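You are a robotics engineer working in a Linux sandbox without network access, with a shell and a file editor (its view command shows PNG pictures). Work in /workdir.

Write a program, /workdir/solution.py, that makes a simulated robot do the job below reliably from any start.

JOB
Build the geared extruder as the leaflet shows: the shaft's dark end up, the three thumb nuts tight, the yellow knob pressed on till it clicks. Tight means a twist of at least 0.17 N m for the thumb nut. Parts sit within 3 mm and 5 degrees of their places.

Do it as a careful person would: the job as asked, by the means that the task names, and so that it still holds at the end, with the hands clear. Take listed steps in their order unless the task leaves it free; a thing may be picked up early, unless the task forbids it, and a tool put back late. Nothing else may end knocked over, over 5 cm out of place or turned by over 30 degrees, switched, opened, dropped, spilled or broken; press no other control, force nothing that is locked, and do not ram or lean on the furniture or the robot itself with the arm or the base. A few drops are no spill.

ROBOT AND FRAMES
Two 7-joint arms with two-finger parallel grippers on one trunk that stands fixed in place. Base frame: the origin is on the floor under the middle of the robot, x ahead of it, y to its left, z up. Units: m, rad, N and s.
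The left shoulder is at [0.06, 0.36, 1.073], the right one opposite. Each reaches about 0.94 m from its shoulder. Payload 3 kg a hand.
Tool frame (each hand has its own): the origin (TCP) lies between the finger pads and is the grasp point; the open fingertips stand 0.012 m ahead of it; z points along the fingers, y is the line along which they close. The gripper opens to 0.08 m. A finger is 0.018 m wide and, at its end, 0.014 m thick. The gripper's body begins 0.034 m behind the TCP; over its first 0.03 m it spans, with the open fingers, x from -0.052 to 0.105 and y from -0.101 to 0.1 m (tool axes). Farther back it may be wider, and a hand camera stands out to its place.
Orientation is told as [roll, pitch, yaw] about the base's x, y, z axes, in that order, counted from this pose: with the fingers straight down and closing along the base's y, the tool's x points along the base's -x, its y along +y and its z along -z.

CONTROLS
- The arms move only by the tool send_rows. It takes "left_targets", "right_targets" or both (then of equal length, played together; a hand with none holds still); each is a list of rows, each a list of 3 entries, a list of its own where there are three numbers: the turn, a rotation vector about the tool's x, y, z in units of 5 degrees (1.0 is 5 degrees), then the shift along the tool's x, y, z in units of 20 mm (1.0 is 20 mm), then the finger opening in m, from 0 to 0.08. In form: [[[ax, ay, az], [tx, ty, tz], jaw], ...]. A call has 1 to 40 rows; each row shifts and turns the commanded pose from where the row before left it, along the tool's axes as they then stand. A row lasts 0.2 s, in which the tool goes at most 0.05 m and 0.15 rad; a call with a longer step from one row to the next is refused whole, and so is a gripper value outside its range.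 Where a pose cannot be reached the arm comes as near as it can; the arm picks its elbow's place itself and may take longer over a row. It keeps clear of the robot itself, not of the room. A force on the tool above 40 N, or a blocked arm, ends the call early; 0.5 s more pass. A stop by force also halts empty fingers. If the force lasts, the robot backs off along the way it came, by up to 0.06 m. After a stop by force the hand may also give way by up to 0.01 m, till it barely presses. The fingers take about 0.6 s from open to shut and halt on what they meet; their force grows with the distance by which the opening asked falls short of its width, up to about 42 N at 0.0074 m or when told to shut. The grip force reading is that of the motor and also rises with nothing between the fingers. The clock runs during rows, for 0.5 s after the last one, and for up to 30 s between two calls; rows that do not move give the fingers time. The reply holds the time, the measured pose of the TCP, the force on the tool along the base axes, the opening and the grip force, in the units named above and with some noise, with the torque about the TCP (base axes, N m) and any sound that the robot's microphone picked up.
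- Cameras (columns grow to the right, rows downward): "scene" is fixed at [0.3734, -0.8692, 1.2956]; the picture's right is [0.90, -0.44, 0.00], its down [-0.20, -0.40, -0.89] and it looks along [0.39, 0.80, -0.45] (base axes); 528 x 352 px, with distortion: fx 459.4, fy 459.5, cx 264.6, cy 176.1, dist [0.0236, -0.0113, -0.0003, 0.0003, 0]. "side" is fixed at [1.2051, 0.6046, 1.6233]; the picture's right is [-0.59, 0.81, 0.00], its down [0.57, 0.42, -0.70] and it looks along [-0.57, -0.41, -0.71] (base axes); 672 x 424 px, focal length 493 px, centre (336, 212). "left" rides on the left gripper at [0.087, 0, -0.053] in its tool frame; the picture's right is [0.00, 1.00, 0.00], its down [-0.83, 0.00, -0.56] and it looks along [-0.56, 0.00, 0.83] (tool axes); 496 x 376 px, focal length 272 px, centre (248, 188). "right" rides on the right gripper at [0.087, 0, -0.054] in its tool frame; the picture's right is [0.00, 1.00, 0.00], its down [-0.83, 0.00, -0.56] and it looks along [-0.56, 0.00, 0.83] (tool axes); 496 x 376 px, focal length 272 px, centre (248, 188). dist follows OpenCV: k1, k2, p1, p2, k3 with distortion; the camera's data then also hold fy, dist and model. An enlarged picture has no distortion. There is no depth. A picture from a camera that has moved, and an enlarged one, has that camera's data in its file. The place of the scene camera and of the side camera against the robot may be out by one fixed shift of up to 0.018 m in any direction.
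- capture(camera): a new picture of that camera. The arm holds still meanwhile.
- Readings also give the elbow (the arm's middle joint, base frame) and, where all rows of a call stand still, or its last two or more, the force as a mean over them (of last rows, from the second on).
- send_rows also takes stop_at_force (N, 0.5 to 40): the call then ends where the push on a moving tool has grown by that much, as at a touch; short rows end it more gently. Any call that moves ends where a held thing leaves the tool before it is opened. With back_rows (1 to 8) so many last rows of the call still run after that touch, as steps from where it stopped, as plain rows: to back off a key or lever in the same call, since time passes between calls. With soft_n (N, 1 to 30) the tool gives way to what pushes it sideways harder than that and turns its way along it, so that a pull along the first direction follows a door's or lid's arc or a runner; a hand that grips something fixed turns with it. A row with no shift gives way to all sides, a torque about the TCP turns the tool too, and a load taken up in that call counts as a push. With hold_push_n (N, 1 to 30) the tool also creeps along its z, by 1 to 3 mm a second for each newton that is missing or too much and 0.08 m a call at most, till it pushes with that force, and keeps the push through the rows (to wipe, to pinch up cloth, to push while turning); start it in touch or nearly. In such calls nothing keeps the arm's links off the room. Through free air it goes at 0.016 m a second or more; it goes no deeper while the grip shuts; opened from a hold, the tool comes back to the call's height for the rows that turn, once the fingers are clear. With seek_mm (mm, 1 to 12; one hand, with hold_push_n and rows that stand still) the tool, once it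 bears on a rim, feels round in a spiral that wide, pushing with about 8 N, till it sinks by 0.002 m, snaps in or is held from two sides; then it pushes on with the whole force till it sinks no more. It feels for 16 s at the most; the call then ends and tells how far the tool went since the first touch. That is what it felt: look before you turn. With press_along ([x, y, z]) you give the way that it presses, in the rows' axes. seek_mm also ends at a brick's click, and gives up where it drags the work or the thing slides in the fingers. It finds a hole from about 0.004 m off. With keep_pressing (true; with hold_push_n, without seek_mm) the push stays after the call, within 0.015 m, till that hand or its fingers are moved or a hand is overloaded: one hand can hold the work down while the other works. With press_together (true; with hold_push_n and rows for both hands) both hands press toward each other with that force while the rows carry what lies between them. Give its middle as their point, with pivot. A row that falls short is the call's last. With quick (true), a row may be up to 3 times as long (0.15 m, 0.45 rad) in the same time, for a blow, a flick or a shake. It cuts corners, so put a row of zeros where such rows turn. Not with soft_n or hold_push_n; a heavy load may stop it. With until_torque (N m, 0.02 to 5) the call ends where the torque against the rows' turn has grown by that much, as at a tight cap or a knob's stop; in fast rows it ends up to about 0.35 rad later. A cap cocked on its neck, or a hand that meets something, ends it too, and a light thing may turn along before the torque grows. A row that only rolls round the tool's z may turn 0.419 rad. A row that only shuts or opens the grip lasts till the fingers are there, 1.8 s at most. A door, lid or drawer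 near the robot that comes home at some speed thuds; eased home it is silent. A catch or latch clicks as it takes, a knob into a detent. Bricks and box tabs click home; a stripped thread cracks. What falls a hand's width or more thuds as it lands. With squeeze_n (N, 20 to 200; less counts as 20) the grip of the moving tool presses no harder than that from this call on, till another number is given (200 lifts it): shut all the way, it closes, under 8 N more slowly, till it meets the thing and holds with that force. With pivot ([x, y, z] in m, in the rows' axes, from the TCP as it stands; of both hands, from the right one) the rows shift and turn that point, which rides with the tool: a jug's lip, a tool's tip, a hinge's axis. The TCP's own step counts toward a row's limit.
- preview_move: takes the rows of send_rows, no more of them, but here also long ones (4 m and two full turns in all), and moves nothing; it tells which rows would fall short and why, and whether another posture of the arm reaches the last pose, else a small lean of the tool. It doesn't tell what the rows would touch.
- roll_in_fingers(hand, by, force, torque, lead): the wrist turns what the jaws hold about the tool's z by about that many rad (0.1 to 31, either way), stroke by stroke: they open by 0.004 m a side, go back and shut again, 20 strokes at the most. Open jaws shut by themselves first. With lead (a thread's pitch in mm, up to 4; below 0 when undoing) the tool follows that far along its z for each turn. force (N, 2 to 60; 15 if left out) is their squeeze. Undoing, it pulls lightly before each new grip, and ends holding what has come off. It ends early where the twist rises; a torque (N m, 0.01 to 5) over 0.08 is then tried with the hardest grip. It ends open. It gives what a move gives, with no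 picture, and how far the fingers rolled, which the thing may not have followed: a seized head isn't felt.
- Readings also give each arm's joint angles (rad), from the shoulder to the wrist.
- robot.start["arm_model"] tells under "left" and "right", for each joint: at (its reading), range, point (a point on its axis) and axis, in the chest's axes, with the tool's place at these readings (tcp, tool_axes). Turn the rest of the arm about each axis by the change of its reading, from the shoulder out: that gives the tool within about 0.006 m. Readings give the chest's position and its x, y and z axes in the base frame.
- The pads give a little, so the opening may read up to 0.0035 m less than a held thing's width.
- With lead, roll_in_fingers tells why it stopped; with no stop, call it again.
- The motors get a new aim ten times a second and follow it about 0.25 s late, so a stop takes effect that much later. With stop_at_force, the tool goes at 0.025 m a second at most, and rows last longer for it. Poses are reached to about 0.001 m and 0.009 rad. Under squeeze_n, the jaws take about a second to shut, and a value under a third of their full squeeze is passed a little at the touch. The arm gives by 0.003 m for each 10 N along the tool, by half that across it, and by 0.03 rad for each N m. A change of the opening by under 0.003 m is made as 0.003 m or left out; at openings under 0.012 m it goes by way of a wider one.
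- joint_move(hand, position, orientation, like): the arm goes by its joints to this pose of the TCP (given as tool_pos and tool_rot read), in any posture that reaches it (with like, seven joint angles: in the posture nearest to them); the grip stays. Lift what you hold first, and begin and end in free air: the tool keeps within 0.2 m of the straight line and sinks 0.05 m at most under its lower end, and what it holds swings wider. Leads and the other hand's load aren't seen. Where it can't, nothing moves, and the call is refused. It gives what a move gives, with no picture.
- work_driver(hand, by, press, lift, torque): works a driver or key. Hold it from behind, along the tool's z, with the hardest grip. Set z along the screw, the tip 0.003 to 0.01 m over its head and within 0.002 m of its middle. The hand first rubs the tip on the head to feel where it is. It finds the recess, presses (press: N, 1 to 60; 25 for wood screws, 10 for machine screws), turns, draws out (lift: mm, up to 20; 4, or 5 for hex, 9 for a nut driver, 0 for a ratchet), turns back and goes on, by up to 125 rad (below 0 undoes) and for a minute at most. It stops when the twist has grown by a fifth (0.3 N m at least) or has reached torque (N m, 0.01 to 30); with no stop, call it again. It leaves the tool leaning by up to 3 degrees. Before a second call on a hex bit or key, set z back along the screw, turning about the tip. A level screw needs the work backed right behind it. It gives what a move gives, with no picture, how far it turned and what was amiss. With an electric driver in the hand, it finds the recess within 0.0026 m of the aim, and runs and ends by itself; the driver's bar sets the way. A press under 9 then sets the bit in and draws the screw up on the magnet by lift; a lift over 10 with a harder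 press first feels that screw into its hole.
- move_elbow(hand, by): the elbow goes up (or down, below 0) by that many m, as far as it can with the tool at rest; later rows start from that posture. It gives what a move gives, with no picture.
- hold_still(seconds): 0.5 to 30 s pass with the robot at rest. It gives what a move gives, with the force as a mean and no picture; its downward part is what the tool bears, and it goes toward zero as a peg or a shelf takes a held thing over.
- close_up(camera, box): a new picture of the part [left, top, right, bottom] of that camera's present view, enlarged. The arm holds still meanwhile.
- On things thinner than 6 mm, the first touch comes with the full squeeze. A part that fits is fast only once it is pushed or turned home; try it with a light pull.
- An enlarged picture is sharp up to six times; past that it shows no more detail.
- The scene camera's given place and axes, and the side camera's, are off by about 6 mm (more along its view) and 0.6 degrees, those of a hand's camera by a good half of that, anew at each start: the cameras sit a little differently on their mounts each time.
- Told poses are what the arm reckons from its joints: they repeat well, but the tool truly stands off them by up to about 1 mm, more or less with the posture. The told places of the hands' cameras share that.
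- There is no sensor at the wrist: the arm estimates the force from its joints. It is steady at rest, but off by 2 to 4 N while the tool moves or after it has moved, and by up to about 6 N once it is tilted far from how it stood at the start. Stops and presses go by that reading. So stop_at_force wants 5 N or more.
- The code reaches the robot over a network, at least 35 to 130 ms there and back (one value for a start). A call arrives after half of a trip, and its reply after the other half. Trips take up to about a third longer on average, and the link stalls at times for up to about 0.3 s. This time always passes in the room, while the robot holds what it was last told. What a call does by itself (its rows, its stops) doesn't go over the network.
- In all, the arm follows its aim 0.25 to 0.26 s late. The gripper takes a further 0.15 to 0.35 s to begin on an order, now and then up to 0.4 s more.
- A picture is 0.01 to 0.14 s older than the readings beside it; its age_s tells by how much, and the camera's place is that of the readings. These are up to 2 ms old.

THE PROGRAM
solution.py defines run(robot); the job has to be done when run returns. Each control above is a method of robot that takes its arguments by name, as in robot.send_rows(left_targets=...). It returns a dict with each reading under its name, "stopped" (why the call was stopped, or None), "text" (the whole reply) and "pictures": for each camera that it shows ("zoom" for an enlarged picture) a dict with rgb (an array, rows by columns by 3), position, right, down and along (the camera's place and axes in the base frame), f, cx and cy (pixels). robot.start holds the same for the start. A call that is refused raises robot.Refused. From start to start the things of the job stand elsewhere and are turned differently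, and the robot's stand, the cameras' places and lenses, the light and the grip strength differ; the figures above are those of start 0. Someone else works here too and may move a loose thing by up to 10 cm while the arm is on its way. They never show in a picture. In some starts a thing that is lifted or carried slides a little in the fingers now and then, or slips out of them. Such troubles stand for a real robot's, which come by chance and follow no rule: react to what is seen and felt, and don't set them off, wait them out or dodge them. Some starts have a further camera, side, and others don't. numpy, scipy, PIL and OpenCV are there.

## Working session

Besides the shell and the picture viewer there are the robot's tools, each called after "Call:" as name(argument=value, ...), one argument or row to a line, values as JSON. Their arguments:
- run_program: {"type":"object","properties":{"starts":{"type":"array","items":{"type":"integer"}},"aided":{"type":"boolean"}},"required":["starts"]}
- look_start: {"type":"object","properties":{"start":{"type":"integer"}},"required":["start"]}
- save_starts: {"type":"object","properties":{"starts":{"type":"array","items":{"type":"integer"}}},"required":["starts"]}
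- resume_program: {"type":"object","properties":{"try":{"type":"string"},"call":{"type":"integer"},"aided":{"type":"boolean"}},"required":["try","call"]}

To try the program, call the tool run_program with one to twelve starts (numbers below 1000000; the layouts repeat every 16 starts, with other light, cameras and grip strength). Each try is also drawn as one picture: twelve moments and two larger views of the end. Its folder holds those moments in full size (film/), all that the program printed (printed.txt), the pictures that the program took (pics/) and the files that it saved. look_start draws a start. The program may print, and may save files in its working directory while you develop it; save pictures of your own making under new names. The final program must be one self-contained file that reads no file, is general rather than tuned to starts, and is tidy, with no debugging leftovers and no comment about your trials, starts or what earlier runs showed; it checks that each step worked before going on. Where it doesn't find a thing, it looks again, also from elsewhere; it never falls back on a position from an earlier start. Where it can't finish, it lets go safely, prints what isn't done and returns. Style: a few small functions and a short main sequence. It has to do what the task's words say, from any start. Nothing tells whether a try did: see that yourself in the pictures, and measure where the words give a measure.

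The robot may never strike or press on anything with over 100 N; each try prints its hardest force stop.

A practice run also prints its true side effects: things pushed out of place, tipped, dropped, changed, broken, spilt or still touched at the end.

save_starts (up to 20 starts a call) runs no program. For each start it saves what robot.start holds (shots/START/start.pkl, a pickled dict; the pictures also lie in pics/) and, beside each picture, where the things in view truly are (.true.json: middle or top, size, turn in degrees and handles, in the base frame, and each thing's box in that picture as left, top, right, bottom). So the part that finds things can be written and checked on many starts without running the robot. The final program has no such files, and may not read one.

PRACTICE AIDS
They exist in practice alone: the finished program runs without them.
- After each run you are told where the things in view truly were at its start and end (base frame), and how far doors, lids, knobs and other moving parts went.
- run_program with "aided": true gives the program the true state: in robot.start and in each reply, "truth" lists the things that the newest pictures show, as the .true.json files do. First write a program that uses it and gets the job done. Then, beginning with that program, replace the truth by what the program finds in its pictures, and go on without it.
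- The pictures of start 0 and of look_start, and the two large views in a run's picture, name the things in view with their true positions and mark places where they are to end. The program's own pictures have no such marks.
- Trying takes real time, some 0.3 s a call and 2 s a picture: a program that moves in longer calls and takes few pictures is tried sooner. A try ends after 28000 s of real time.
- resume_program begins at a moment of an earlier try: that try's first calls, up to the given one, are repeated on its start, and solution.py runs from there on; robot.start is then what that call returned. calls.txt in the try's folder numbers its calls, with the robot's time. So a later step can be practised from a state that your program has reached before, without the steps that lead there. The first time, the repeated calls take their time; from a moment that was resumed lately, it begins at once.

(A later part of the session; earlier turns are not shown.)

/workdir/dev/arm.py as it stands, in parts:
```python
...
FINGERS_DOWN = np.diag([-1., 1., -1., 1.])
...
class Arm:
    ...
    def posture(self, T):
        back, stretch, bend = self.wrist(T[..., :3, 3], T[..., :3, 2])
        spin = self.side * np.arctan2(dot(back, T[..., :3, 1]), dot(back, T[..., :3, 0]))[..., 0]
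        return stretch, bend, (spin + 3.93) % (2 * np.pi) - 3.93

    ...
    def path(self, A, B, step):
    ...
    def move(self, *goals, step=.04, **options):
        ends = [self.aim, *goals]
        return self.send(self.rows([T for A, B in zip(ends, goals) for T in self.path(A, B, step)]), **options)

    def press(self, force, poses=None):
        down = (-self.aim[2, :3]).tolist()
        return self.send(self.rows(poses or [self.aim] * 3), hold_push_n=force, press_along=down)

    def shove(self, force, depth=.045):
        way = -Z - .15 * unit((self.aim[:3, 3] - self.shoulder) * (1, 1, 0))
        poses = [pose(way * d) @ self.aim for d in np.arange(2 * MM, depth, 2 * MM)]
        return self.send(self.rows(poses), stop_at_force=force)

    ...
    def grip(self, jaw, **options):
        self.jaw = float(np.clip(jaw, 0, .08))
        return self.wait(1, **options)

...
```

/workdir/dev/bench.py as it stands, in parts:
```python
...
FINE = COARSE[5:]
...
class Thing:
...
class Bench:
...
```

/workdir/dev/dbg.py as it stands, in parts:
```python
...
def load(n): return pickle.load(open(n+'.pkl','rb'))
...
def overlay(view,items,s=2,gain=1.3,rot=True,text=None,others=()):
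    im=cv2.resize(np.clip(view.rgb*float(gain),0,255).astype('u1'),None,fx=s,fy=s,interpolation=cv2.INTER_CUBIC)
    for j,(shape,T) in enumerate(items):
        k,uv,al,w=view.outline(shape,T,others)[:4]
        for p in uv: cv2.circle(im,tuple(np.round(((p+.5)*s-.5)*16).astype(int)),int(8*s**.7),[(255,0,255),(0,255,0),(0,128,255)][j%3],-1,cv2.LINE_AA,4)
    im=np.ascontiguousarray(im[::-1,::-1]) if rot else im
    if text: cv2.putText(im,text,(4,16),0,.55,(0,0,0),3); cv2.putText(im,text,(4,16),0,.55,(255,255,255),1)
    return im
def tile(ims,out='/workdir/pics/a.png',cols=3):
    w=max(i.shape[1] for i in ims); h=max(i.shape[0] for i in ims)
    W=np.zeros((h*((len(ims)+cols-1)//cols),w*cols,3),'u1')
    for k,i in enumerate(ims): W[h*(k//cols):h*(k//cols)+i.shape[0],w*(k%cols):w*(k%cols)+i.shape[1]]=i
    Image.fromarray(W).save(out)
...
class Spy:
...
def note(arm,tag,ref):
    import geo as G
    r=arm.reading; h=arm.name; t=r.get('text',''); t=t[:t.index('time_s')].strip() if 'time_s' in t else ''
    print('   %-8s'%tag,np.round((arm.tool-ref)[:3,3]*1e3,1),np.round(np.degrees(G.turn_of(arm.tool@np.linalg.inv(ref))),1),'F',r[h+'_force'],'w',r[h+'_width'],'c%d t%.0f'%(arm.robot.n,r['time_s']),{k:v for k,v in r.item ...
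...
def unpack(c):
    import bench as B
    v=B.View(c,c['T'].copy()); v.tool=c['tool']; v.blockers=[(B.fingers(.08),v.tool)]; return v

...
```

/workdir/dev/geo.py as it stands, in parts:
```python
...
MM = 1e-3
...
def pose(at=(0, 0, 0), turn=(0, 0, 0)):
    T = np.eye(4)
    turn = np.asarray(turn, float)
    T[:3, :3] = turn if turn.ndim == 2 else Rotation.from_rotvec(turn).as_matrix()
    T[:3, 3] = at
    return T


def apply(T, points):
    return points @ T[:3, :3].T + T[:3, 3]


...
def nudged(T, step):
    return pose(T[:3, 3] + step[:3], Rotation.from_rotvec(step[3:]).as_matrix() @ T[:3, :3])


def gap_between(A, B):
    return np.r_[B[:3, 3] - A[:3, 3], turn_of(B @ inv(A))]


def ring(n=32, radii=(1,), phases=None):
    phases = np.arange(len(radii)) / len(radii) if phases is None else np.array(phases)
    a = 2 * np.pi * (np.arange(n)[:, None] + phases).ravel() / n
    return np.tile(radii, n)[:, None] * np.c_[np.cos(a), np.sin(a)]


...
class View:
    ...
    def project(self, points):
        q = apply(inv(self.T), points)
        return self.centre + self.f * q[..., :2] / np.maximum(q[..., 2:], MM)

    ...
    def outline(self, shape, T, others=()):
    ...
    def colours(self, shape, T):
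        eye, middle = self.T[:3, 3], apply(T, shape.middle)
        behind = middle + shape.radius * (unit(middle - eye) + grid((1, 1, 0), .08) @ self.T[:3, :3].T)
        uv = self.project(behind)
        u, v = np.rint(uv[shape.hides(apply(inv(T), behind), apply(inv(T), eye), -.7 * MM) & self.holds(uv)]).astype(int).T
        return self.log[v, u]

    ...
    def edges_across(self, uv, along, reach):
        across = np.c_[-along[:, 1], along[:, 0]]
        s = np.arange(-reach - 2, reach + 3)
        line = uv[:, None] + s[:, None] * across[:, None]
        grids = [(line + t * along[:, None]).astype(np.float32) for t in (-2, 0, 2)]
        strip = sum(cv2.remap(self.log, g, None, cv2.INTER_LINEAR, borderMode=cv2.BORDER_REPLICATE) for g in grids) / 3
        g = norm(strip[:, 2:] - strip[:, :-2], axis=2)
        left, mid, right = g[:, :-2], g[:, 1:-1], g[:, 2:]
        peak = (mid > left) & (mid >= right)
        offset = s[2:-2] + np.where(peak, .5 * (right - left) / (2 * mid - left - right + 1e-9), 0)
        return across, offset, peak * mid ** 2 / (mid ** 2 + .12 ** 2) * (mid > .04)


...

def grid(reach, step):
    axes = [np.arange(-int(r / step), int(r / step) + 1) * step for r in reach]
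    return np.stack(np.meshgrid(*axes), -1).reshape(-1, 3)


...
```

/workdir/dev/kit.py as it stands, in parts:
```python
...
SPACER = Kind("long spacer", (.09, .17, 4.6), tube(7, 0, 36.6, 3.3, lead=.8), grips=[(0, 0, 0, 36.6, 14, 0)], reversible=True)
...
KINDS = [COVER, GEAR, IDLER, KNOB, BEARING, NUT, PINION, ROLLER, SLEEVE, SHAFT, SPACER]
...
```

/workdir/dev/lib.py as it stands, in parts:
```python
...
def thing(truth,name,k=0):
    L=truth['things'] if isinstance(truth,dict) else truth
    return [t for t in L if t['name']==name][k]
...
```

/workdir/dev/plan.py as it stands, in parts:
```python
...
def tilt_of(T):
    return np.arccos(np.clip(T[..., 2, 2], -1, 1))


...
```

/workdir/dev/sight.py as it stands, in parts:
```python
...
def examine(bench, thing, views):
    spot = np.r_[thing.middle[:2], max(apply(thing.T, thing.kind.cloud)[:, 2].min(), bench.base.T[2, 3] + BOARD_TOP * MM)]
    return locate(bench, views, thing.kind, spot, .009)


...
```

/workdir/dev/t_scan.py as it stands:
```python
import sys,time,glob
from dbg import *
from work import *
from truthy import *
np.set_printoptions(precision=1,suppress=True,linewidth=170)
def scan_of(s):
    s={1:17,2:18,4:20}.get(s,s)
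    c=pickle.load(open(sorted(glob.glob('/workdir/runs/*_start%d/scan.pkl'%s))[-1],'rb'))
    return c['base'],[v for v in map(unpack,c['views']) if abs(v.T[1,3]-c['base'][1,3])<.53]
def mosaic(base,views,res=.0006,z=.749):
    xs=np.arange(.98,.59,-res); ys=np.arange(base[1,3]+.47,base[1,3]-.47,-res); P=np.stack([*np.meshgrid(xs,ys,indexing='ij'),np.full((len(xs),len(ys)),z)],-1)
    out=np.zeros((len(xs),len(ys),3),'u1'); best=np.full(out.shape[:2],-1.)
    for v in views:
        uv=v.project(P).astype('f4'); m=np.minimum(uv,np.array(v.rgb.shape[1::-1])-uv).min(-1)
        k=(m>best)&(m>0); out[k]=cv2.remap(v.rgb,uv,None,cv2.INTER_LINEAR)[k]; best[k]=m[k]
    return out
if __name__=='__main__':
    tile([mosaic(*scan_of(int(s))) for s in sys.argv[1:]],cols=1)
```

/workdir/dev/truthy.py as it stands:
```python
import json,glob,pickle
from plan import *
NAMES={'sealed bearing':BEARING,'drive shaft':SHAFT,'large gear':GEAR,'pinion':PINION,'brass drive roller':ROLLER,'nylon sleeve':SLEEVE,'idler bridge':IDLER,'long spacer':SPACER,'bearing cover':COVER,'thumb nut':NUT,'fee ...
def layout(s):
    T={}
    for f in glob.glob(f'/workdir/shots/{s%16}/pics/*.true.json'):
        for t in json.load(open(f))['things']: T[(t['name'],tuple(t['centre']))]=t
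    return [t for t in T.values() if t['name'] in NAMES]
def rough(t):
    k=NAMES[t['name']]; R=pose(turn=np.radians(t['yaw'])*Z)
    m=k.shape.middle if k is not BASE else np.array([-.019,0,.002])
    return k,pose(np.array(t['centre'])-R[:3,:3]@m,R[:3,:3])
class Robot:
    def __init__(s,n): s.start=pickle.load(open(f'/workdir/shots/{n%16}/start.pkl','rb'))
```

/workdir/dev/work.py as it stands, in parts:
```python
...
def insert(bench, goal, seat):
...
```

```bash
cd /workdir; cat > solution.py <<'E'
import sys; sys.path.insert(0,'/workdir/dev')
from dbg import *
from arm import *
np.set_printoptions(precision=3,suppress=True,linewidth=150)
def run(robot):
    robot=Spy(robot); a=Arm(robot,'right')
    a.move(pose([.6,-.45,1.0])@FINGERS_DOWN); a.grip(0)
    for x in (.80,.81,.82,.825,.83,.835,.84,.845):
        T=pose([x,-.5,.85])@FINGERS_DOWN; a.move(T); a.move(T); note(a,'x %.3f'%x,T); print(np.array(a.posture(T)),a.reading['right_joint angles'])
    for s in (.68,.70,.708,.712,.715):
        x=min(np.arange(.7,.9,.0005),key=lambda x:abs(a.posture(pose([x,-.52,.752])@FINGERS_DOWN)[0]-s)); T=pose([x,-.52,.7524])@FINGERS_DOWN
        a.move(pose([0,0,.03])@T); a.move(pose([0,0,.005])@T,step=.004); note(a,'s %.3f'%s,T)
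        a.shove(28); note(a,'shoved',T); a.press(25); note(a,'pressed',T); a.move(pose([0,0,.03])@T)
E
```

```text
(no output)
```

Call:
run_program(
  starts=[8],
)

```text
start 8: the program ran to its end; ended at 58 s after 43 calls; force stops 0; side effects: none; picture: runs/032_start8/film.png
truly, at the start (base frame, m): sealed bearing middle [0.745, 0.025, 0.758], turned -90.0 degrees; sealed bearing middle [0.745, 0.085, 0.758], turned -90.0 degrees; sealed bearing middle [0.745, 0.145, 0.758], turned -90.0 degrees; drive shaft middle [0.745, 0.205, 0.78], turned -90.0 degrees; large gear middle [0.82, 0.11, 0.763], turned -90.0 degrees; pinion middle [0.765, -0.013, 0.758], turned -134.0 degrees; brass drive roller middle [0.661, 0.215, 0.745], turned 50.0 degrees; nylon sleeve middle [0.855, 0.195, 0.759], turned -90.0 degrees; idler bridge middle [0.785, -0.22, 0.767], turned -90.0 degrees; long spacer middle [0.724, -0.062, 0.767], turned -96.0 degrees; bearing cover middle [0.835, -0.324, 0.763], turned -90.0 degrees; thumb nut middle [0.781, -0.49, 0.747], turned 74.0 degrees; thumb nut middle [0.693, -0.382, 0.756], turned -107.0 degrees; thumb nut middle [0.653, -0.434, 0.747], turned -63.0 degrees; feed knob middle [0.699, -0.335, 0.757], turned -25.0 degrees; extruder base middle [0.795, -0.096, 0.8], turned -90.0 degrees
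truly, at the end (base frame, m): sealed bearing middle [0.745, 0.025, 0.758], turned -90.0 degrees; sealed bearing middle [0.745, 0.085, 0.758], turned -90.0 degrees; sealed bearing middle [0.745, 0.145, 0.758], turned -90.0 degrees; drive shaft middle [0.745, 0.205, 0.78], turned -90.0 degrees; large gear middle [0.82, 0.11, 0.763], turned -90.0 degrees; pinion middle [0.765, -0.013, 0.758], turned -134.0 degrees; brass drive roller middle [0.661, 0.215, 0.745], turned 50.0 degrees; nylon sleeve middle [0.855, 0.195, 0.759], turned -90.0 degrees; idler bridge middle [0.785, -0.22, 0.767], turned -90.0 degrees; long spacer middle [0.724, -0.062, 0.767], turned -96.0 degrees; bearing cover middle [0.835, -0.324, 0.763], turned -90.0 degrees; thumb nut middle [0.781, -0.49, 0.747], turned 74.0 degrees; thumb nut middle [0.693, -0.382, 0.756], turned -107.0 degrees; thumb nut middle [0.653, -0.434, 0.747], turned -63.0 degrees; feed knob middle [0.699, -0.335, 0.757], turned -25.0 degrees; extruder kit board middle [0.805, -0.105, 0.752], turned -90.0 degrees
 0.] F [0.2, -1.3, 0.6] w 0.0 c6 t8 
[ 0.675  1.016 -0.185] [-0.141, 0.951, -0.066, 1.178, 0.065, 1.014, -0.215]
   x 0.820  [ 0.2 -0.4 -0.5] [0. 0. 0.] F [-0.3, -0.2, 0.9] w 0.0 c8 t9 
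[ 0.685  1.054 -0.182] [-0.143, 1.0, -0.066, 1.087, 0.065, 1.056, -0.209]
   x 0.825  [-0.2  0.4 -0.2] [0. 0. 0.] F [-0.9, 0.1, 1.3] w 0.0 c10 t11 
[ 0.69   1.075 -0.181] [-0.141, 1.023, -0.065, 1.047, 0.065, 1.073, -0.208]
   x 0.830  [ 0.2 -0.2  0.5] [0. 0. 0.] F [-0.9, -0.3, 0.3] w 0.0 c12 t12 
[ 0.695  1.098 -0.18 ] [-0.143, 1.052, -0.065, 0.991, 0.063, 1.1, -0.204]
   x 0.835  [-0.1 -0.4  0.1] [0. 0. 0.] F [-0.3, -0.8, -0.2] w 0.0 c14 t14 
[ 0.7    1.123 -0.179] [-0.145, 1.08, -0.065, 0.939, 0.063, 1.122, -0.202]
   x 0.840  [0.1 0.6 0.7] [0. 0. 0.] F [-1.8, -0.9, 0.5] w 0.0 c16 t16 
[ 0.705  1.152 -0.178] [-0.145, 1.115, -0.063, 0.874, 0.063, 1.152, -0.199]
   x 0.845  [ 0.4 -0.4 -0.2] [0. 0. 0.] F [-0.1, -0.5, -0.5] w 0.0 c18 t17 
[ 0.71   1.186 -0.176] [-0.148, 1.162, -0.063, 0.792, 0.063, 1.189, -0.197]
   s 0.680  [0.1 0.2 5. ] [0. 0. 0.] F [-0.4, -0.5, -0.8] w 0.0 c20 t20 
    [call 21 stopped: stopped in row 12 (right hand): force]
   shoved   [ 0.  -0.1  0.2] [0. 0. 0.] F [-2.3, -0.3, 3.0] w 0.0 c21 t23 
   pressed  [ 0.  -0.1  0.2] [ 0.  -0.1  0. ] F [-11.5, 1.5, 24.8] w 0.0 c22 t24 
   s 0.700  [-0.1  0.4  5.9] [ 0.  -0.1  0. ] F [0.4, -0.8, 0.0] w 0.0 c25 t28 
    [call 26 stopped: stopped in row 13 (right hand): force]
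   shoved   [-0.6  0.7  0.1] [-0.1 -0.3 -0. ] F [-0.9, -0.5, 3.2] w 0.0 c26 t31 
   pressed  [-0.5  0.7  0.1] [ 0.  -0.1  0. ] F [-12.9, 2.3, 24.9] w 0.0 c27 t33 
   s 0.708  [ 0.  -0.3  5.5] [0.1 0.2 0.1] F [-0.6, -0.4, 0.3] w 0.0 c30 t36 
    [call 31 stopped: stopped in row 13 (right hand): force]
   shoved   [-1.5  0.1  0. ] [0. 0. 0.] F [-2.5, -1.0, 3.4] w 0.0 c31 t40 
   pressed  [-1.5  0.1  0. ] [ 0.  -0.1  0. ] F [-16.0, 1.9, 24.6] w 0.0 c32 t41 
   s 0.712  [-0.4  0.1  4.6] [ 0.  -0.1  0. ] F [-1.0, 0.3, 2.1] w 0.0 c35 t45 
    [call 36 stopped: stopped in row 13 (right hand): force]
   shoved   [-1.3 -0.1  0.2] [-0.1  0.   0. ] F [-2.0, 0.2, 3.7] w 0.0 c36 t48 
   pressed  [-1.3 -0.1  0.2] [-0.1  0.   0. ] F [-17.0, 3.3, 25.2] w 0.0 c37 t49 
   s 0.715  [0.5 0.1 5.1] [0.  0.2 0. ] F [-0.1, -0.9, 0.4] w 0.0 c40 t52 
    [call 41 stopped: stopped in row 13 (right hand): force]
   shoved   [-0.6  0.6  0.1] [-0.1 -0.2  0.1] F [-2.2, -0.7, 2.8] w 0.0 c41 t56 
   pressed  [-0.5  0.6  0.1] [0.  0.  0.1] F [-21.6, 3.2, 26.9] w 0.0 c42 t57
```

```bash
cd /workdir; dev/lg 031_start63 "checkpoint 6 " | head -30 | cut -c1-150; python3 - <<'E'
import sys; sys.path.insert(0,'/workdir/dev')
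from dbg import *
import glob
ims=[]
for f in ['/workdir/runs/031_start49/v046_shaft.pkl']+sorted(glob.glob('/workdir/runs/031_start63/v*_spacer.pkl'))[1:2]:
    c=pickle.load(open(f,'rb')); print(f,c['T'][:3,3]); ims+=[np.ascontiguousarray(v['rgb'][::-1,::-1]) for v in c['views']]
ims+=[np.array(Image.open(f)) for f in sorted(glob.glob('/workdir/runs/031_start63/f*_spacer.jpg'))[:3]]
tile(ims)
E
```

```text
== checkpoint 6 call 271 t 469
long spacer direct left cost 5.9 g 2.0 tilt 90>0 lean 46>44 w14 tcp [-11.1 0. 33.8] z 0.0 closing 112 call 271 cpu 98
 f071_spacer score 0.30 moved [ 0.8 1.69 -0.05] tilt 89.5
The long spacer: it is not where it was.
 v072_spacer score 0.39 like 0.00 weight 1 at [ 669.4 -213.8 746.6] tilt 88.8 low -0.8
 v074_spacer score 0.41 like 0.00 weight 5 at [702.4 -73.9 745. ] tilt 94.2 low -3.3
 v075_spacer score 0.38 like 0.00 weight 3 at [ 702. -136.4 745.3] tilt 87.1 low -2.5
 v076_spacer score 0.56 like 0.00 weight 23 at [ 670.3 -216.4 745.8] tilt 89.8 low -1.2
long spacer direct left cost 6.8 g 2.0 tilt 90>0 lean 46>44 w14 tcp [-11.1 0. 33.8] z 0.0 closing 112 call 326 cpu 117
 f077_spacer score 0.27 moved [ 0.17 -0.08 -0.03] tilt 89.7
The long spacer: it is not where it was.
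 v078_spacer score 0.48 like 0.00 weight 10 at [ 667.1 -216.4 747.8] tilt 71.9 low -4.0
 v080_spacer score 0.39 like 0.00 weight 4 at [702.5 -74. 745. ] tilt 86.0 low -3.1
 v081_spacer score 0.39 like 0.00 weight 4 at [ 702.7 -137. 744.6] tilt 91.0 low -2.7
 v082_spacer score 0.64 like 0.00 weight 31 at [ 952.9 -305.8 768.1] tilt 35.9 low 10.5
 costs [None, 1.1, None]
The long spacer: no way to take it.
FAILED Traceback (most recent call last):
 File "/workdir/dev/dbg.py", line 121, in drive
 W.mount(b,W.STEPS[k],tries); checkpoint(b,robot,k+1); print('wall',time.strftime('%X'))
 ~~~~~~~^^^^^^^^^^^^^^^^^^^^
 File "/workdir/dev/work.py", line 416, in mount
 raise Trouble("the %s could not be mounted" % seat.kind.name)
bench.Trouble: the long spacer could not be mounted

00:56:19 134.009387998
/workdir/runs/031_start49/v046_shaft.pkl [0.64030676 0.05413875 0.73922458]
/workdir/runs/031_start63/v028_spacer.pkl [ 0.65206778 -0.22188385  0.74948331]
```

View /workdir/pics/a.png

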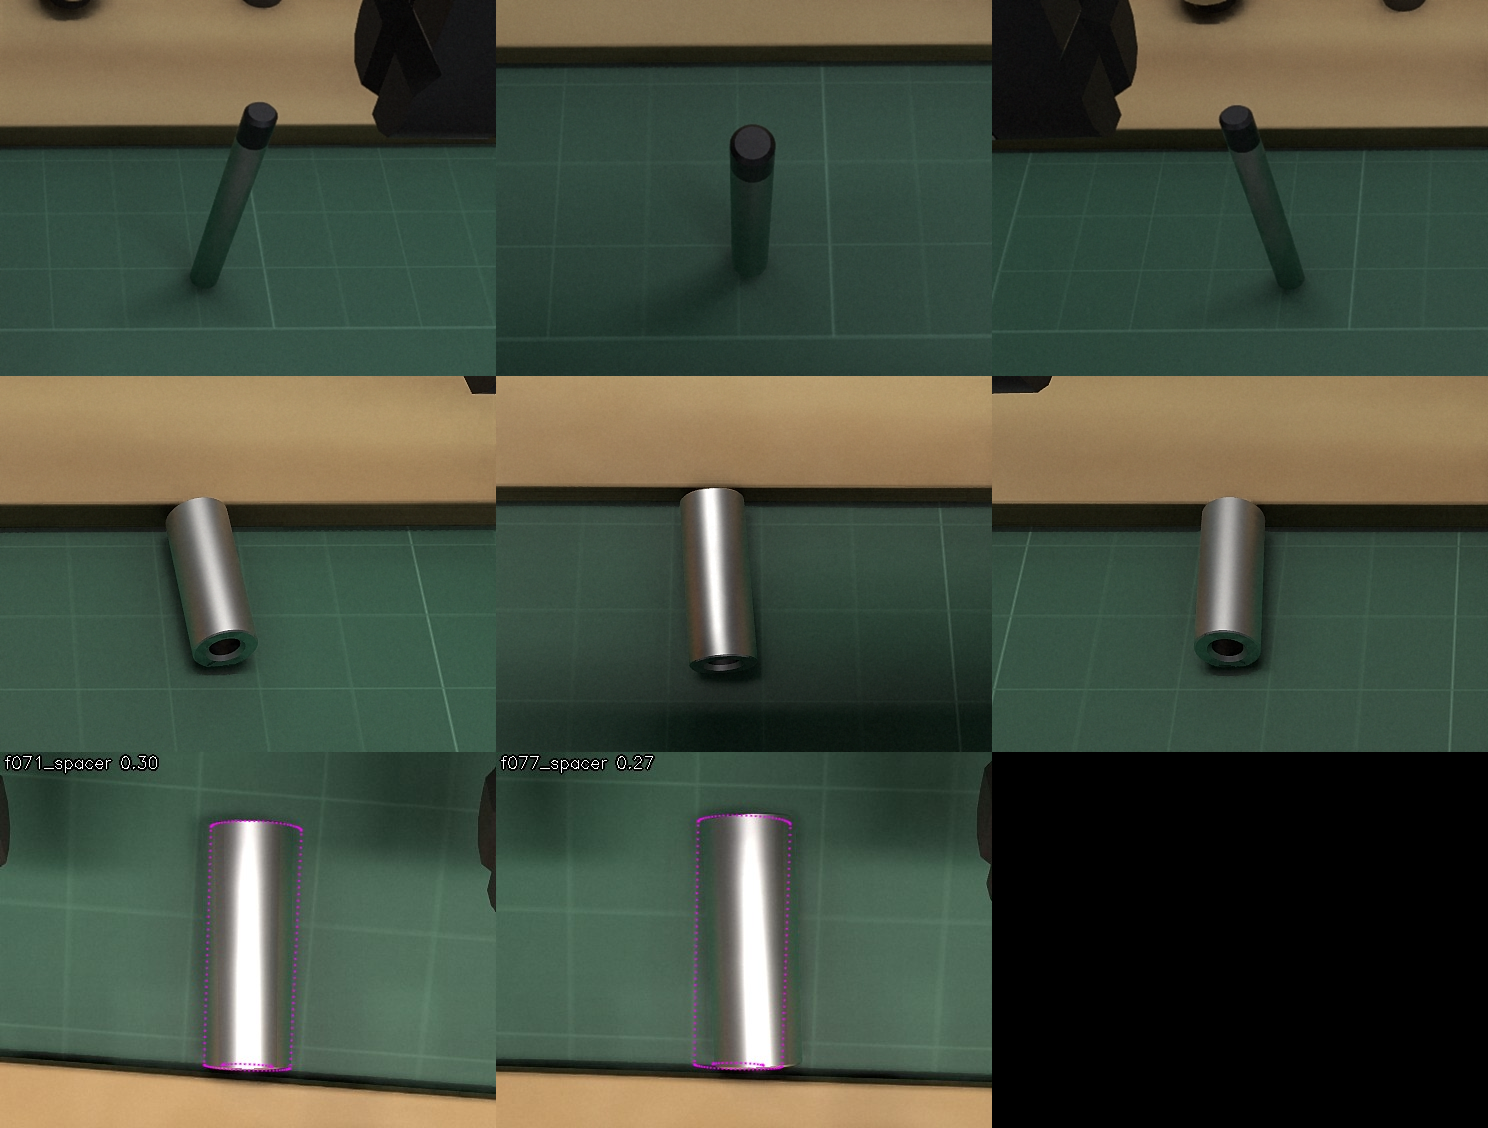

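```bash
cd /workdir/dev; cat t_insp.py; ls /workdir/runs/0{28,29,30,31}_*/v*_*.pkl | grep -v scan | wc -l; grep -H "v[0-9]*_spacer" /workdir/runs/0{28,29,30,31}_start{6,15,22,31,38,47,54,63}/log.txt 2>/dev/null | cut -c15-130
```

```text
from t_scan import *
import sight,collections
K={k.name:k for k in KINDS}
def cases(pat,names):
    for f in sorted(glob.glob('/workdir/runs/%s/v*.pkl'%pat)):
        n=f[:-4].split('_')[-1]
        if n=='scan' or (n not in names and 'all' not in names): continue
        c=pickle.load(open(f,'rb')); s=int(f.split('start')[1].split('/')[0]); kind=K[c['kind']]
        b=Bench(Robot(s)); b.base=Thing(BASE,pickle.load(open(os.path.dirname(f)+'/ck_0.pkl','rb'))['base']); thing=Thing(kind,c['T'])
        t=min((t for t in layout(s) if NAMES[t['name']] is kind),key=lambda t:norm(t['centre']-thing.middle))
        if (inv(b.base.T)@pose(thing.middle))[1,3]>.15: continue
        yield s,f.split('/')[-1][:4],b,thing,[unpack(v) for v in c['views']],t if norm(t['centre']-thing.middle)<.011 else None
if __name__=='__main__':
    R=collections.defaultdict(list); C=collections.defaultdict(list); ims=[]; W=collections.Counter()
    for s,name,b,thing,views,t in cases(sys.argv[1],sys.argv[2].split(',')):
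        kind=thing.kind; t0=time.time(); f=examine(b,thing,views); W[kind.name]+=time.time()-t0; tilt=np.degrees(tilt_of(f.T))
        if t:
            err=abs(tilt-t['tilt']); err=min(err,abs(180-tilt-t['tilt'])) if kind.reversible else err
            R[kind.name].append('%.2f'%f.score+('(%d %s t%.0f/%d)'%(s,name,tilt,t['tilt']) if err>2.5 else ''))
            C[kind.name].append(np.vstack([v.colours(kind.shape,f.T) for v in views]).mean(0)@np.array([[1,0,0],[-1,1,1],[0,-1,0]]))
        else: R[kind.name].append('!%.2f'%f.score)
        if (t and (err>2.5 or f.score<.6)) or (not t and f.score>.6): ims.append(np.hstack([crop(v,kind.shape,f.T,'%d %s %.2f'%(s,name,f.score),size=170) for v in views[:2]]))
    np.set_printoptions(precision=2)
    for k in R: print(k,'%.0fs'%(W[k]/len(R[k])),' '.join(sorted(R[k])),'\n    tint',np.min(C[k],0),np.max(C[k],0))
    if ims: tile(ims,cols=4)
408
030_start38/log.txt:    v034_spacer score 0.33 like 0.55 weight 2 at [692.4 -30.7 757. ] tilt 79.2 low 7.0
030_start38/log.txt:    v035_spacer score 0.36 like 0.59 weight 4 at [693.1 -23.3 755.9] tilt 77.3 low 5.5
030_start38/log.txt:    v036_spacer score 0.22 like 0.53 weight -5 at [696.5  24.  748.5] tilt 74.8 low -2.6
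030_start38/log.txt:    v037_spacer score 0.13 like 0.72 weight -9 at [828.  209.6 755.3] tilt 70.0 low 3.0
030_start38/log.txt:    v038_spacer score 0.37 like 0.36 weight 4 at [967.7 202.4 761.2] tilt 35.0 low 3.5
030_start38/log.txt:    v039_spacer score 0.15 like 0.57 weight -12 at [ 709.  -348.6  747.2] tilt 75.4 low -3.7
030_start38/log.txt:    v040_spacer score 0.53 like 0.36 weight 15 at [977.9  53.9 755.5] tilt 87.6 low 7.8
030_start47/log.txt:    v027_spacer score 0.24 like 0.40 weight -2 at [703.  -73.5 745.2] tilt 89.8 low -1.9
030_start47/log.txt:    v028_spacer score 0.00 like 0.00 weight -0 at [739.8  25.9 769.4] tilt 40.8 low 12.3
030_start47/log.txt:    v029_spacer score 0.17 like 0.17 weight 0 at [ 964.7 -290.7  767.2] tilt 34.6 low 9.5
030_start47/log.txt:    v030_spacer score 0.58 like 0.57 weight 24 at [ 670.2 -215.7  746.7] tilt 90.7 low -0.6
031_start54/log.txt:    v027_spacer score 0.58 like 0.00 weight 20 at [695.4 -23.  753.1] tilt 86.1 low 5.0
031_start63/log.txt:    v027_spacer score 0.46 like 0.00 weight 10 at [696.3 -72.5 752.7] tilt 84.0 low 4.0
031_start63/log.txt:    v028_spacer score 0.73 like 0.00 weight 43 at [ 669.6 -215.6  746.9] tilt 89.7 low -0.2
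031_start63/log.txt:    v072_spacer score 0.39 like 0.00 weight 1 at [ 669.4 -213.8  746.6] tilt 88.8 low -0.8
031_start63/log.txt:    v074_spacer score 0.41 like 0.00 weight 5 at [702.4 -73.9 745. ] tilt 94.2 low -3.3
031_start63/log.txt:    v075_spacer score 0.38 like 0.00 weight 3 at [ 702.  -136.4  745.3] tilt 87.1 low -2.5
031_start63/log.txt:    v076_spacer score 0.56 like 0.00 weight 23 at [ 670.3 -216.4  745.8] tilt 89.8 low -1.2
031_start63/log.txt:    v078_spacer score 0.48 like 0.00 weight 10 at [ 667.1 -216.4  747.8] tilt 71.9 low -4.0
031_start63/log.txt:    v080_spacer score 0.39 like 0.00 weight 4 at [702.5 -74.  745. ] tilt 86.0 low -3.1
031_start63/log.txt:    v081_spacer score 0.39 like 0.00 weight 4 at [ 702.7 -137.   744.6] tilt 91.0 low -2.7
031_start63/log.txt:    v082_spacer score 0.64 like 0.00 weight 31 at [ 952.9 -305.8  768.1] tilt 35.9 low 10.5ls: cannot access '/workdir/runs/028_*/v*_*.pkl': No such file or directory
ls: cannot access '/workdir/runs/029_*/v*_*.pkl': No such file or directory
```

```bash
cd /workdir/dev; cat > t_edge.py <<'E'
from t_scan import *
import geo
K={k.name:k for k in KINDS}
good=pickle.load(open('/workdir/runs/031_start63/v028_spacer.pkl','rb'))['found'][2]
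ims=[]
for f,T in (('031_start63/v028_spacer',good),('031_start63/v072_spacer',good),('031_start54/v027_spacer',None)):
    c=pickle.load(open('/workdir/runs/%s.pkl'%f,'rb')); T=c['found'][2] if T is None else T
    for v in map(unpack,c['views']):
        gx,gy=cv2.Sobel(v.log,-1,1,0)/4,cv2.Sobel(v.log,-1,0,1)/4; g=np.sqrt((gx**2+gy**2).sum(2))
        u,w=np.rint(v.project(apply(T,SPACER.shape.middle))).astype(int); sl=np.s_[max(0,w-120):w+120,max(0,u-80):u+80]
        a=overlay(v,[(SPACER.shape,T)],s=1,rot=False)[sl]; b=np.repeat(np.clip(g/.15*255,0,255).astype('u1')[sl][...,None],3,2)
        ims.append(cv2.resize(np.hstack([a,b]),None,fx=1.6,fy=1.6))
tile(ims)
E
python3 t_edge.py
```

```text
(no output)
```

View /workdir/pics/a.png

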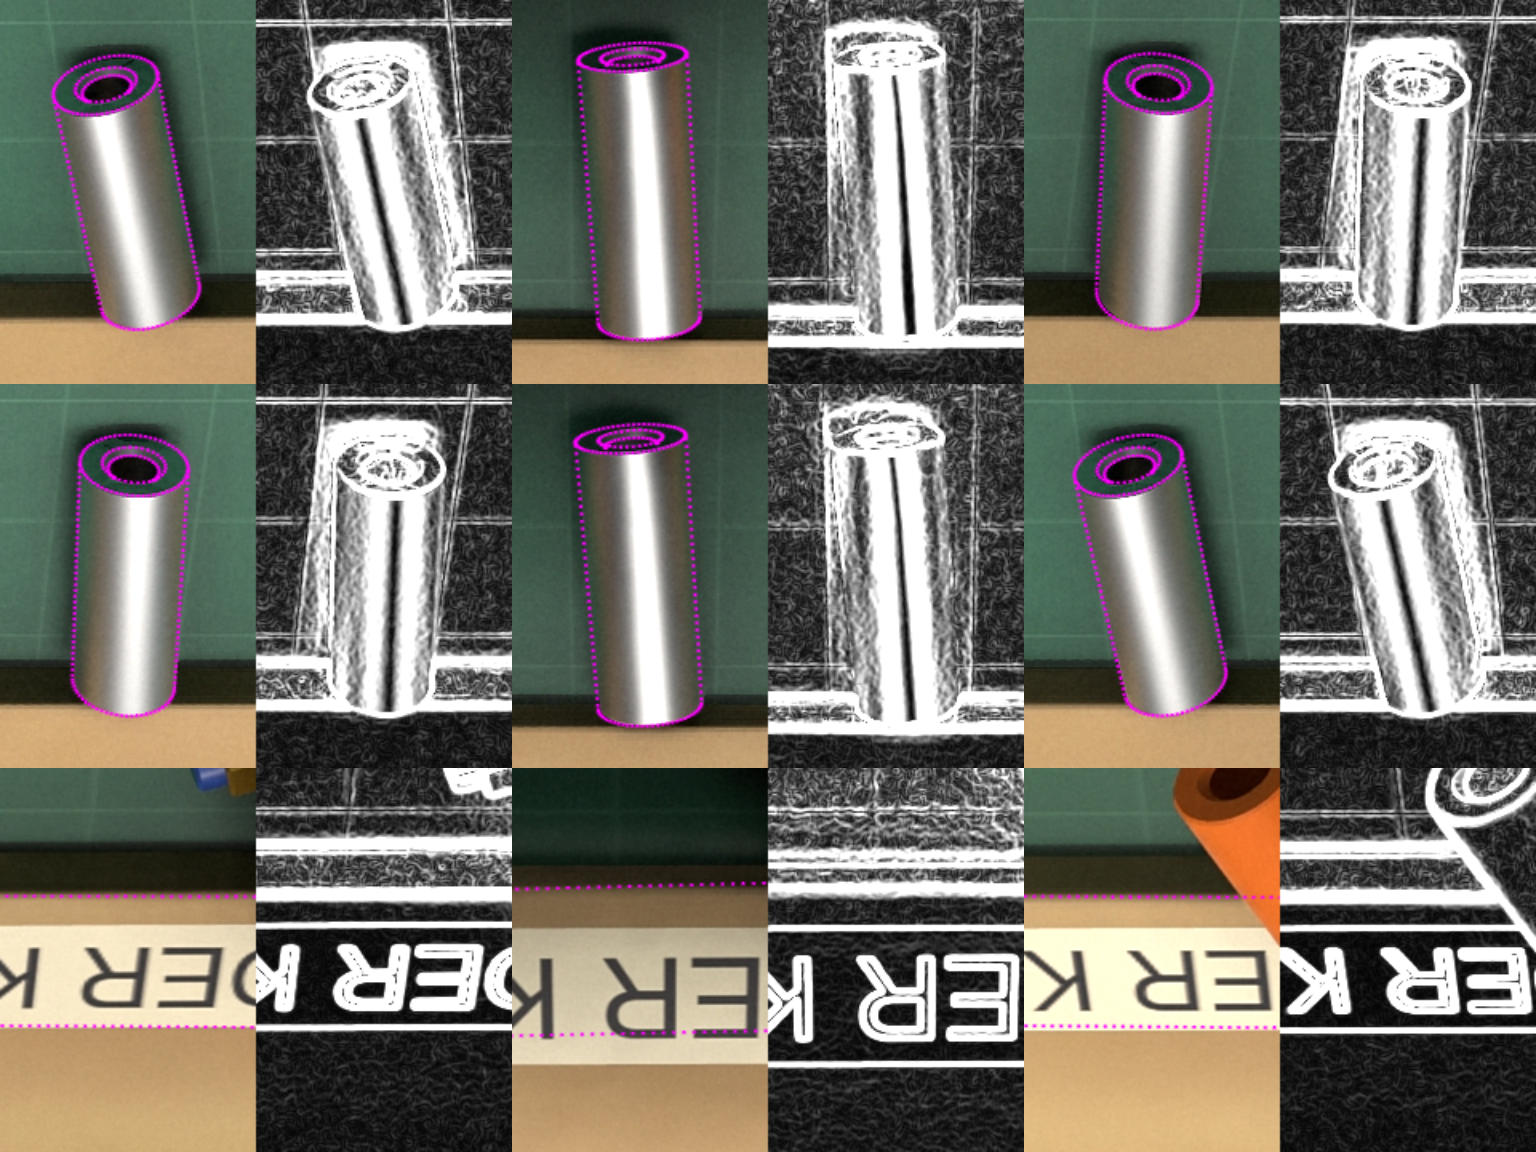

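```bash
cd /workdir/dev; cp geo.py /tmp/geo_031.py; cp work.py /tmp/work_031.py; cp sight.py /tmp/sight_031.py; cp bench.py /tmp/bench_031.py; cp plan.py /tmp/plan_031.py; cp arm.py /tmp/arm_031.py; cp kit.py /tmp/kit_031.py
python3 - <<'E'
import re
s=open('geo.py').read()
old=s[s.index("        s = np.arange(-reach - 2, reach + 3)"):s.index("def grid(")]
new='''        s = np.arange(-reach - 4, reach + 5)
        line = uv[:, None] + s[:, None] * across[:, None]
        grids = [(line + t * along[:, None]).astype(np.float32) for t in (-2, 0, 2)]
        strip = sum(cv2.remap(self.log, g, None, cv2.INTER_LINEAR, borderMode=cv2.BORDER_REPLICATE) for g in grids) / 3
        g = norm(strip[:, 2:] - strip[:, :-2], axis=2)
        left, mid, right = g[:, 2:-4], g[:, 3:-3], g[:, 4:-2]
        peak = (mid > left) & (mid >= right)
        offset = s[4:-4] + np.where(peak, .5 * (right - left) / (2 * mid - left - right + 1e-9), 0)
        height = mid - P[0] * np.minimum(g[:, :-6], g[:, 6:])
        return across, offset, peak * height ** 2 / (height ** 2 + P[1] ** 2) * (height > P[2])


P = [1, .08, .03, 1]
def normal_terms(view, shape, T, blur, others=()):
    k, uv, along, weight = view.outline(shape, T, others)
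    if len(k) < 5:
        return np.zeros((0, 7)), np.zeros(0), np.zeros(0), 0, 0
    points = apply(T, shape.points[k])
    q = apply(inv(view.T), points)
    scale = view.f / q[:, 2]
    sigma = max(1., blur * np.median(scale))
    across, offset, strength = view.edges_across(uv, along, int(2.5 * sigma + 1))
    share = strength * np.exp(-.5 * (offset / sigma) ** 2)
    mass = share.sum(1)
    miss = (share * offset).sum(1) / (mass + 1e-9) / scale
    normal = np.c_[across, -np.sum(across * q[:, :2], 1) / q[:, 2]] @ view.T[:3, :3].T
    swelling = np.sum(normal * (points - apply(T, shape.middle)), 1) / shape.radius
    J = np.c_[normal, np.cross(points - T[:3, 3], normal), swelling]
    w = weight * mass / (mass + .3) / (sigma / scale + .3 * MM) ** 2
    facing = weight * (across @ ring(12)[:6].T).T ** 4
    weakest = np.min(facing @ share.max(1) / (facing.sum(1) + 1e-9))
    return J, miss, w, weight.sum() * weakest if P[3] else np.sum(weight * share.max(1)), weight.sum()


def fit(views, shape, T, spread, blurs, others=(), anchor=None):
    prior = T if anchor is None else pose(anchor, T[:3, :3])
    for blur in blurs:
        gap = np.r_[gap_between(T, prior), 0]
        A = np.diag(np.maximum(np.r_[np.repeat(spread, 6 // len(spread)), .15 * MM], abs(gap) / 2) ** -2.)
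        b, found, total = A @ gap, 0, 0
        for view in views:
            J, miss, w, hit, length = normal_terms(view, shape, T, blur * MM, others)
            A, b = A + J.T @ (J * w[:, None]), b + J.T @ (w * miss)
            found, total = found + hit, total + length
        T = nudged(T, np.linalg.solve(A, b)[:6])
    return T, found / (total + 1e-9)


'''
open('geo.py','w').write(s.replace(old,new))
E
cat > t_sep.py <<'E'
from t_scan import *
import geo,collections
K={k.name:k for k in KINDS}
def gather():
    out=[]
    for f in sorted(glob.glob('/workdir/runs/03[01]_*/v*.pkl')):
        if 'scan' in f: continue
        c=pickle.load(open(f,'rb')); s=int(f.split('start')[1].split('/')[0]); kind=K[c['kind']]; T=c['found'][2]; mid=apply(T,kind.shape.middle)
        log=open(os.path.dirname(f)+'/log.txt').read(); late=log.find(os.path.basename(f)[:-4])>log.find('checkpoint 0')
        t=min((t for t in layout(s) if NAMES[t['name']] is kind),key=lambda t:norm(t['centre']-mid)); d=norm(t['centre']-mid)
        if c['found'][1]<.3 or late and mid[0]<.85 and kind is not SPACER: continue
        out.append((f,kind,T,d<.009))
    return out
if __name__=='__main__':
    C=gather(); VAR=[[0,.12,.04,0],[0,.12,.04,1],[1,.08,.03,1],[1,.05,.025,1],[1,.08,.03,0]]; R=collections.defaultdict(list)
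    for f,kind,T,true in C:
        views=[unpack(v) for v in pickle.load(open(f,'rb'))['views']]; sc=[]
        for v in VAR:
            geo.P[:]=v; sc.append(fit(views,kind.shape,T,(.003,.1),[b for b in (2,1,1,.5,.5,.5) if b<=max(1,kind.shape.radius/.011)])[1])
        R[kind.name,bool(true)].append(sc)
    np.set_printoptions(precision=2,suppress=True,linewidth=200)
    for k in sorted(R): a=np.sort(R[k],0); print(k,len(a),*(('min',a[0],'2nd',a[1],'med',np.median(a,0)) if k[1] else ('max',a[-1],'med',np.median(a,0))))
E
time python3 t_sep.py
```

```text
('bearing', True) 37 min [0.75 0.7  0.73 0.76 0.77] 2nd [0.76 0.71 0.74 0.77 0.79] med [0.83 0.81 0.84 0.87 0.86]
('brass roller', True) 20 min [0.7  0.64 0.63 0.66 0.71] 2nd [0.71 0.66 0.68 0.73 0.72] med [0.83 0.8  0.82 0.85 0.85]
('cover', True) 20 min [0.78 0.73 0.75 0.76 0.8 ] 2nd [0.84 0.79 0.8  0.82 0.86] med [0.9  0.86 0.87 0.9  0.91]
('idler bridge', True) 20 min [0.74 0.71 0.72 0.76 0.74] 2nd [0.74 0.73 0.74 0.78 0.75] med [0.79 0.77 0.77 0.81 0.8 ]
('knob', True) 20 min [0.79 0.73 0.76 0.82 0.81] 2nd [0.79 0.76 0.79 0.83 0.82] med [0.83 0.81 0.84 0.88 0.86]
('large gear', True) 20 min [0.69 0.62 0.63 0.66 0.71] 2nd [0.7  0.64 0.65 0.68 0.71] med [0.79 0.76 0.77 0.8  0.8 ]
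('long spacer', False) 11 max [0.64 0.48 0.49 0.5  0.63] med [0.55 0.38 0.39 0.41 0.55]
('long spacer', True) 21 min [0.49 0.38 0.33 0.42 0.45] 2nd [0.56 0.4  0.4  0.46 0.56] med [0.75 0.68 0.73 0.81 0.78]
('nylon sleeve', False) 14 max [0.68 0.56 0.58 0.6  0.69] med [0.61 0.44 0.47 0.49 0.62]
('nylon sleeve', True) 18 min [0.61 0.52 0.55 0.61 0.65] 2nd [0.67 0.62 0.66 0.71 0.7 ] med [0.76 0.69 0.73 0.79 0.8 ]
('pinion', True) 18 min [0.77 0.75 0.77 0.8  0.79] 2nd [0.79 0.76 0.77 0.82 0.8 ] med [0.82 0.8  0.82 0.87 0.84]
('shaft', False) 7 max [0.62 0.33 0.34 0.36 0.63] med [0.36 0.07 0.07 0.12 0.36]
('shaft', True) 20 min [0.63 0.57 0.59 0.62 0.65] 2nd [0.65 0.58 0.59 0.62 0.67] med [0.73 0.69 0.71 0.74 0.75]
('thumb nut', True) 60 min [0.66 0.6  0.63 0.68 0.67] 2nd [0.66 0.63 0.65 0.69 0.68] med [0.78 0.74 0.76 0.81 0.8 ]
real	1m4.194s
user	1m3.292s
sys	0m0.491s
```

```bash
cd /workdir/dev; sed -i 's/^P = \[1, .08, .03, 1\]/P = [1, .055, .025, 1]/' geo.py; cat > t_ex.py <<'E'
from t_sep import *
import sight
np.set_printoptions(precision=2,suppress=True,linewidth=200)
for n in sys.argv[1:]:
  for f in sorted(glob.glob('/workdir/runs/'+n+'.pkl')):
    c=pickle.load(open(f,'rb')); s=int(f.split('start')[1].split('/')[0]); kind=K[c['kind']]
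    b=Bench(Robot(s)); b.base=Thing(BASE,pickle.load(open(os.path.dirname(f)+'/ck_0.pkl','rb'))['base']); thing=Thing(kind,c['T']); views=[unpack(v) for v in c['views']]
    t0=time.time(); r=examine(b,thing,views); t0=time.time()-t0
    T=r.T if '49/v046' not in f else fit(views,kind.shape,thing.T,(.003,.1),FINE)[0]
    tint=np.vstack([v.colours(kind.shape,T) for v in views]).mean(0)@np.array([[1,0,0],[-1,1,1],[0,-1,0]])
    print(f[14:],'old %.2f'%c['found'][1],'new %.2f w %.0f'%(r.score,r.weight),apply(r.T,kind.shape.middle)*1e3,'tilt %.0f'%np.degrees(tilt_of(r.T)),'tint',tint,'%.0fs'%t0)
E
python3 t_ex.py '031_start63/v*spacer' '031_start49/v*shaft' '030_start47/v*spacer' '031_start54/v*spacer'
```

```text
031_start63/v027_spacer.pkl old 0.46 new 0.31 w -4 [695.9  -67.5  752.95] tilt 75 tint [0.08 0.17 5.02] 1s
031_start63/v028_spacer.pkl old 0.73 new 0.76 w 47 [ 669.43 -215.55  747.16] tilt 91 tint [-0.02  0.07  4.72] 1s
031_start63/v072_spacer.pkl old 0.39 new 0.60 w 27 [ 669.82 -215.8   746.68] tilt 89 tint [-0.03  0.07  4.74] 1s
031_start63/v074_spacer.pkl old 0.41 new 0.32 w -3 [702.04 -73.92 745.6 ] tilt 86 tint [0.05 0.14 5.07] 1s
031_start63/v075_spacer.pkl old 0.38 new 0.29 w -5 [ 702.3  -136.43  744.9 ] tilt 88 tint [0.06 0.14 5.12] 1s
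031_start63/v076_spacer.pkl old 0.56 new 0.42 w 8 [ 670.34 -216.41  745.86] tilt 90 tint [-0.04  0.07  4.68] 1s
031_start63/v078_spacer.pkl old 0.48 new 0.58 w 25 [ 669.74 -215.92  746.47] tilt 90 tint [-0.03  0.07  4.69] 1s
031_start63/v080_spacer.pkl old 0.39 new 0.32 w -3 [702.39 -73.96 745.03] tilt 86 tint [0.05 0.14 5.06] 1s
031_start63/v081_spacer.pkl old 0.39 new 0.28 w -7 [ 702.65 -136.99  744.64] tilt 85 tint [0.06 0.14 5.07] 1s
031_start63/v082_spacer.pkl old 0.64 new 0.51 w 16 [ 953.1  -305.75  768.14] tilt 36 tint [0.04 0.08 5.1 ] 1s
031_start49/v026_shaft.pkl old 0.77 new 0.74 w 47 [744.81 205.56 778.66] tilt 0 tint [0.07 0.1  4.14] 1s
031_start49/v046_shaft.pkl old 0.12 new 0.11 w -6 [641.26  52.7  769.73] tilt 180 tint [-0.23  0.1   4.08] 1s
031_start49/v048_shaft.pkl old 0.34 new 0.09 w -23 [877.76 248.14 749.08] tilt 89 tint [0.01 0.   4.62] 1s
031_start49/v049_shaft.pkl old 0.32 new 0.13 w -22 [874.8  248.08 748.77] tilt 79 tint [0.02 0.03 4.66] 1s
031_start49/v050_shaft.pkl old 0.57 new 0.35 w -0 [936.57 129.73 804.77] tilt 0 tint [0.01 0.06 4.7 ] 1s
031_start49/v051_shaft.pkl old 0.43 new 0.25 w -7 [966.44 143.03 747.57] tilt 94 tint [0.01 0.04 4.97] 1s
031_start49/v053_shaft.pkl old 0.30 new 0.14 w -24 [873.27 247.83 750.44] tilt 78 tint [0.03 0.04 4.6 ] 1s
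031_start49/v054_shaft.pkl old 0.31 new 0.10 w -23 [879.77 248.61 746.66] tilt 90 tint [0.01 0.01 4.61] 1s
031_start49/v055_shaft.pkl old 0.54 new 0.34 w -0 [937.17 129.76 804.38] tilt 0 tint [0.01 0.06 4.72] 1s
030_start47/v027_spacer.pkl old 0.24 new 0.27 w -9 [696.96 -72.5  752.12] tilt 58 tint [0.12 0.16 5.05] 1s
030_start47/v028_spacer.pkl old 0.00 new 0.40 w 3 [752.44  19.68 753.2 ] tilt 41 tint [0.3  0.12 4.54] 1s
030_start47/v029_spacer.pkl old 0.17 new 0.48 w 15 [ 955.99 -292.31  773.01] tilt 35 tint [0.06 0.07 4.2 ] 1s
030_start47/v030_spacer.pkl old 0.58 new 0.66 w 37 [ 670.37 -215.73  746.59] tilt 89 tint [0.01 0.06 4.71] 1s
031_start54/v027_spacer.pkl old 0.58 new 0.29 w -7 [701.37 -22.38 745.97] tilt 81 tint [0.09 0.16 5.02] 1s
```

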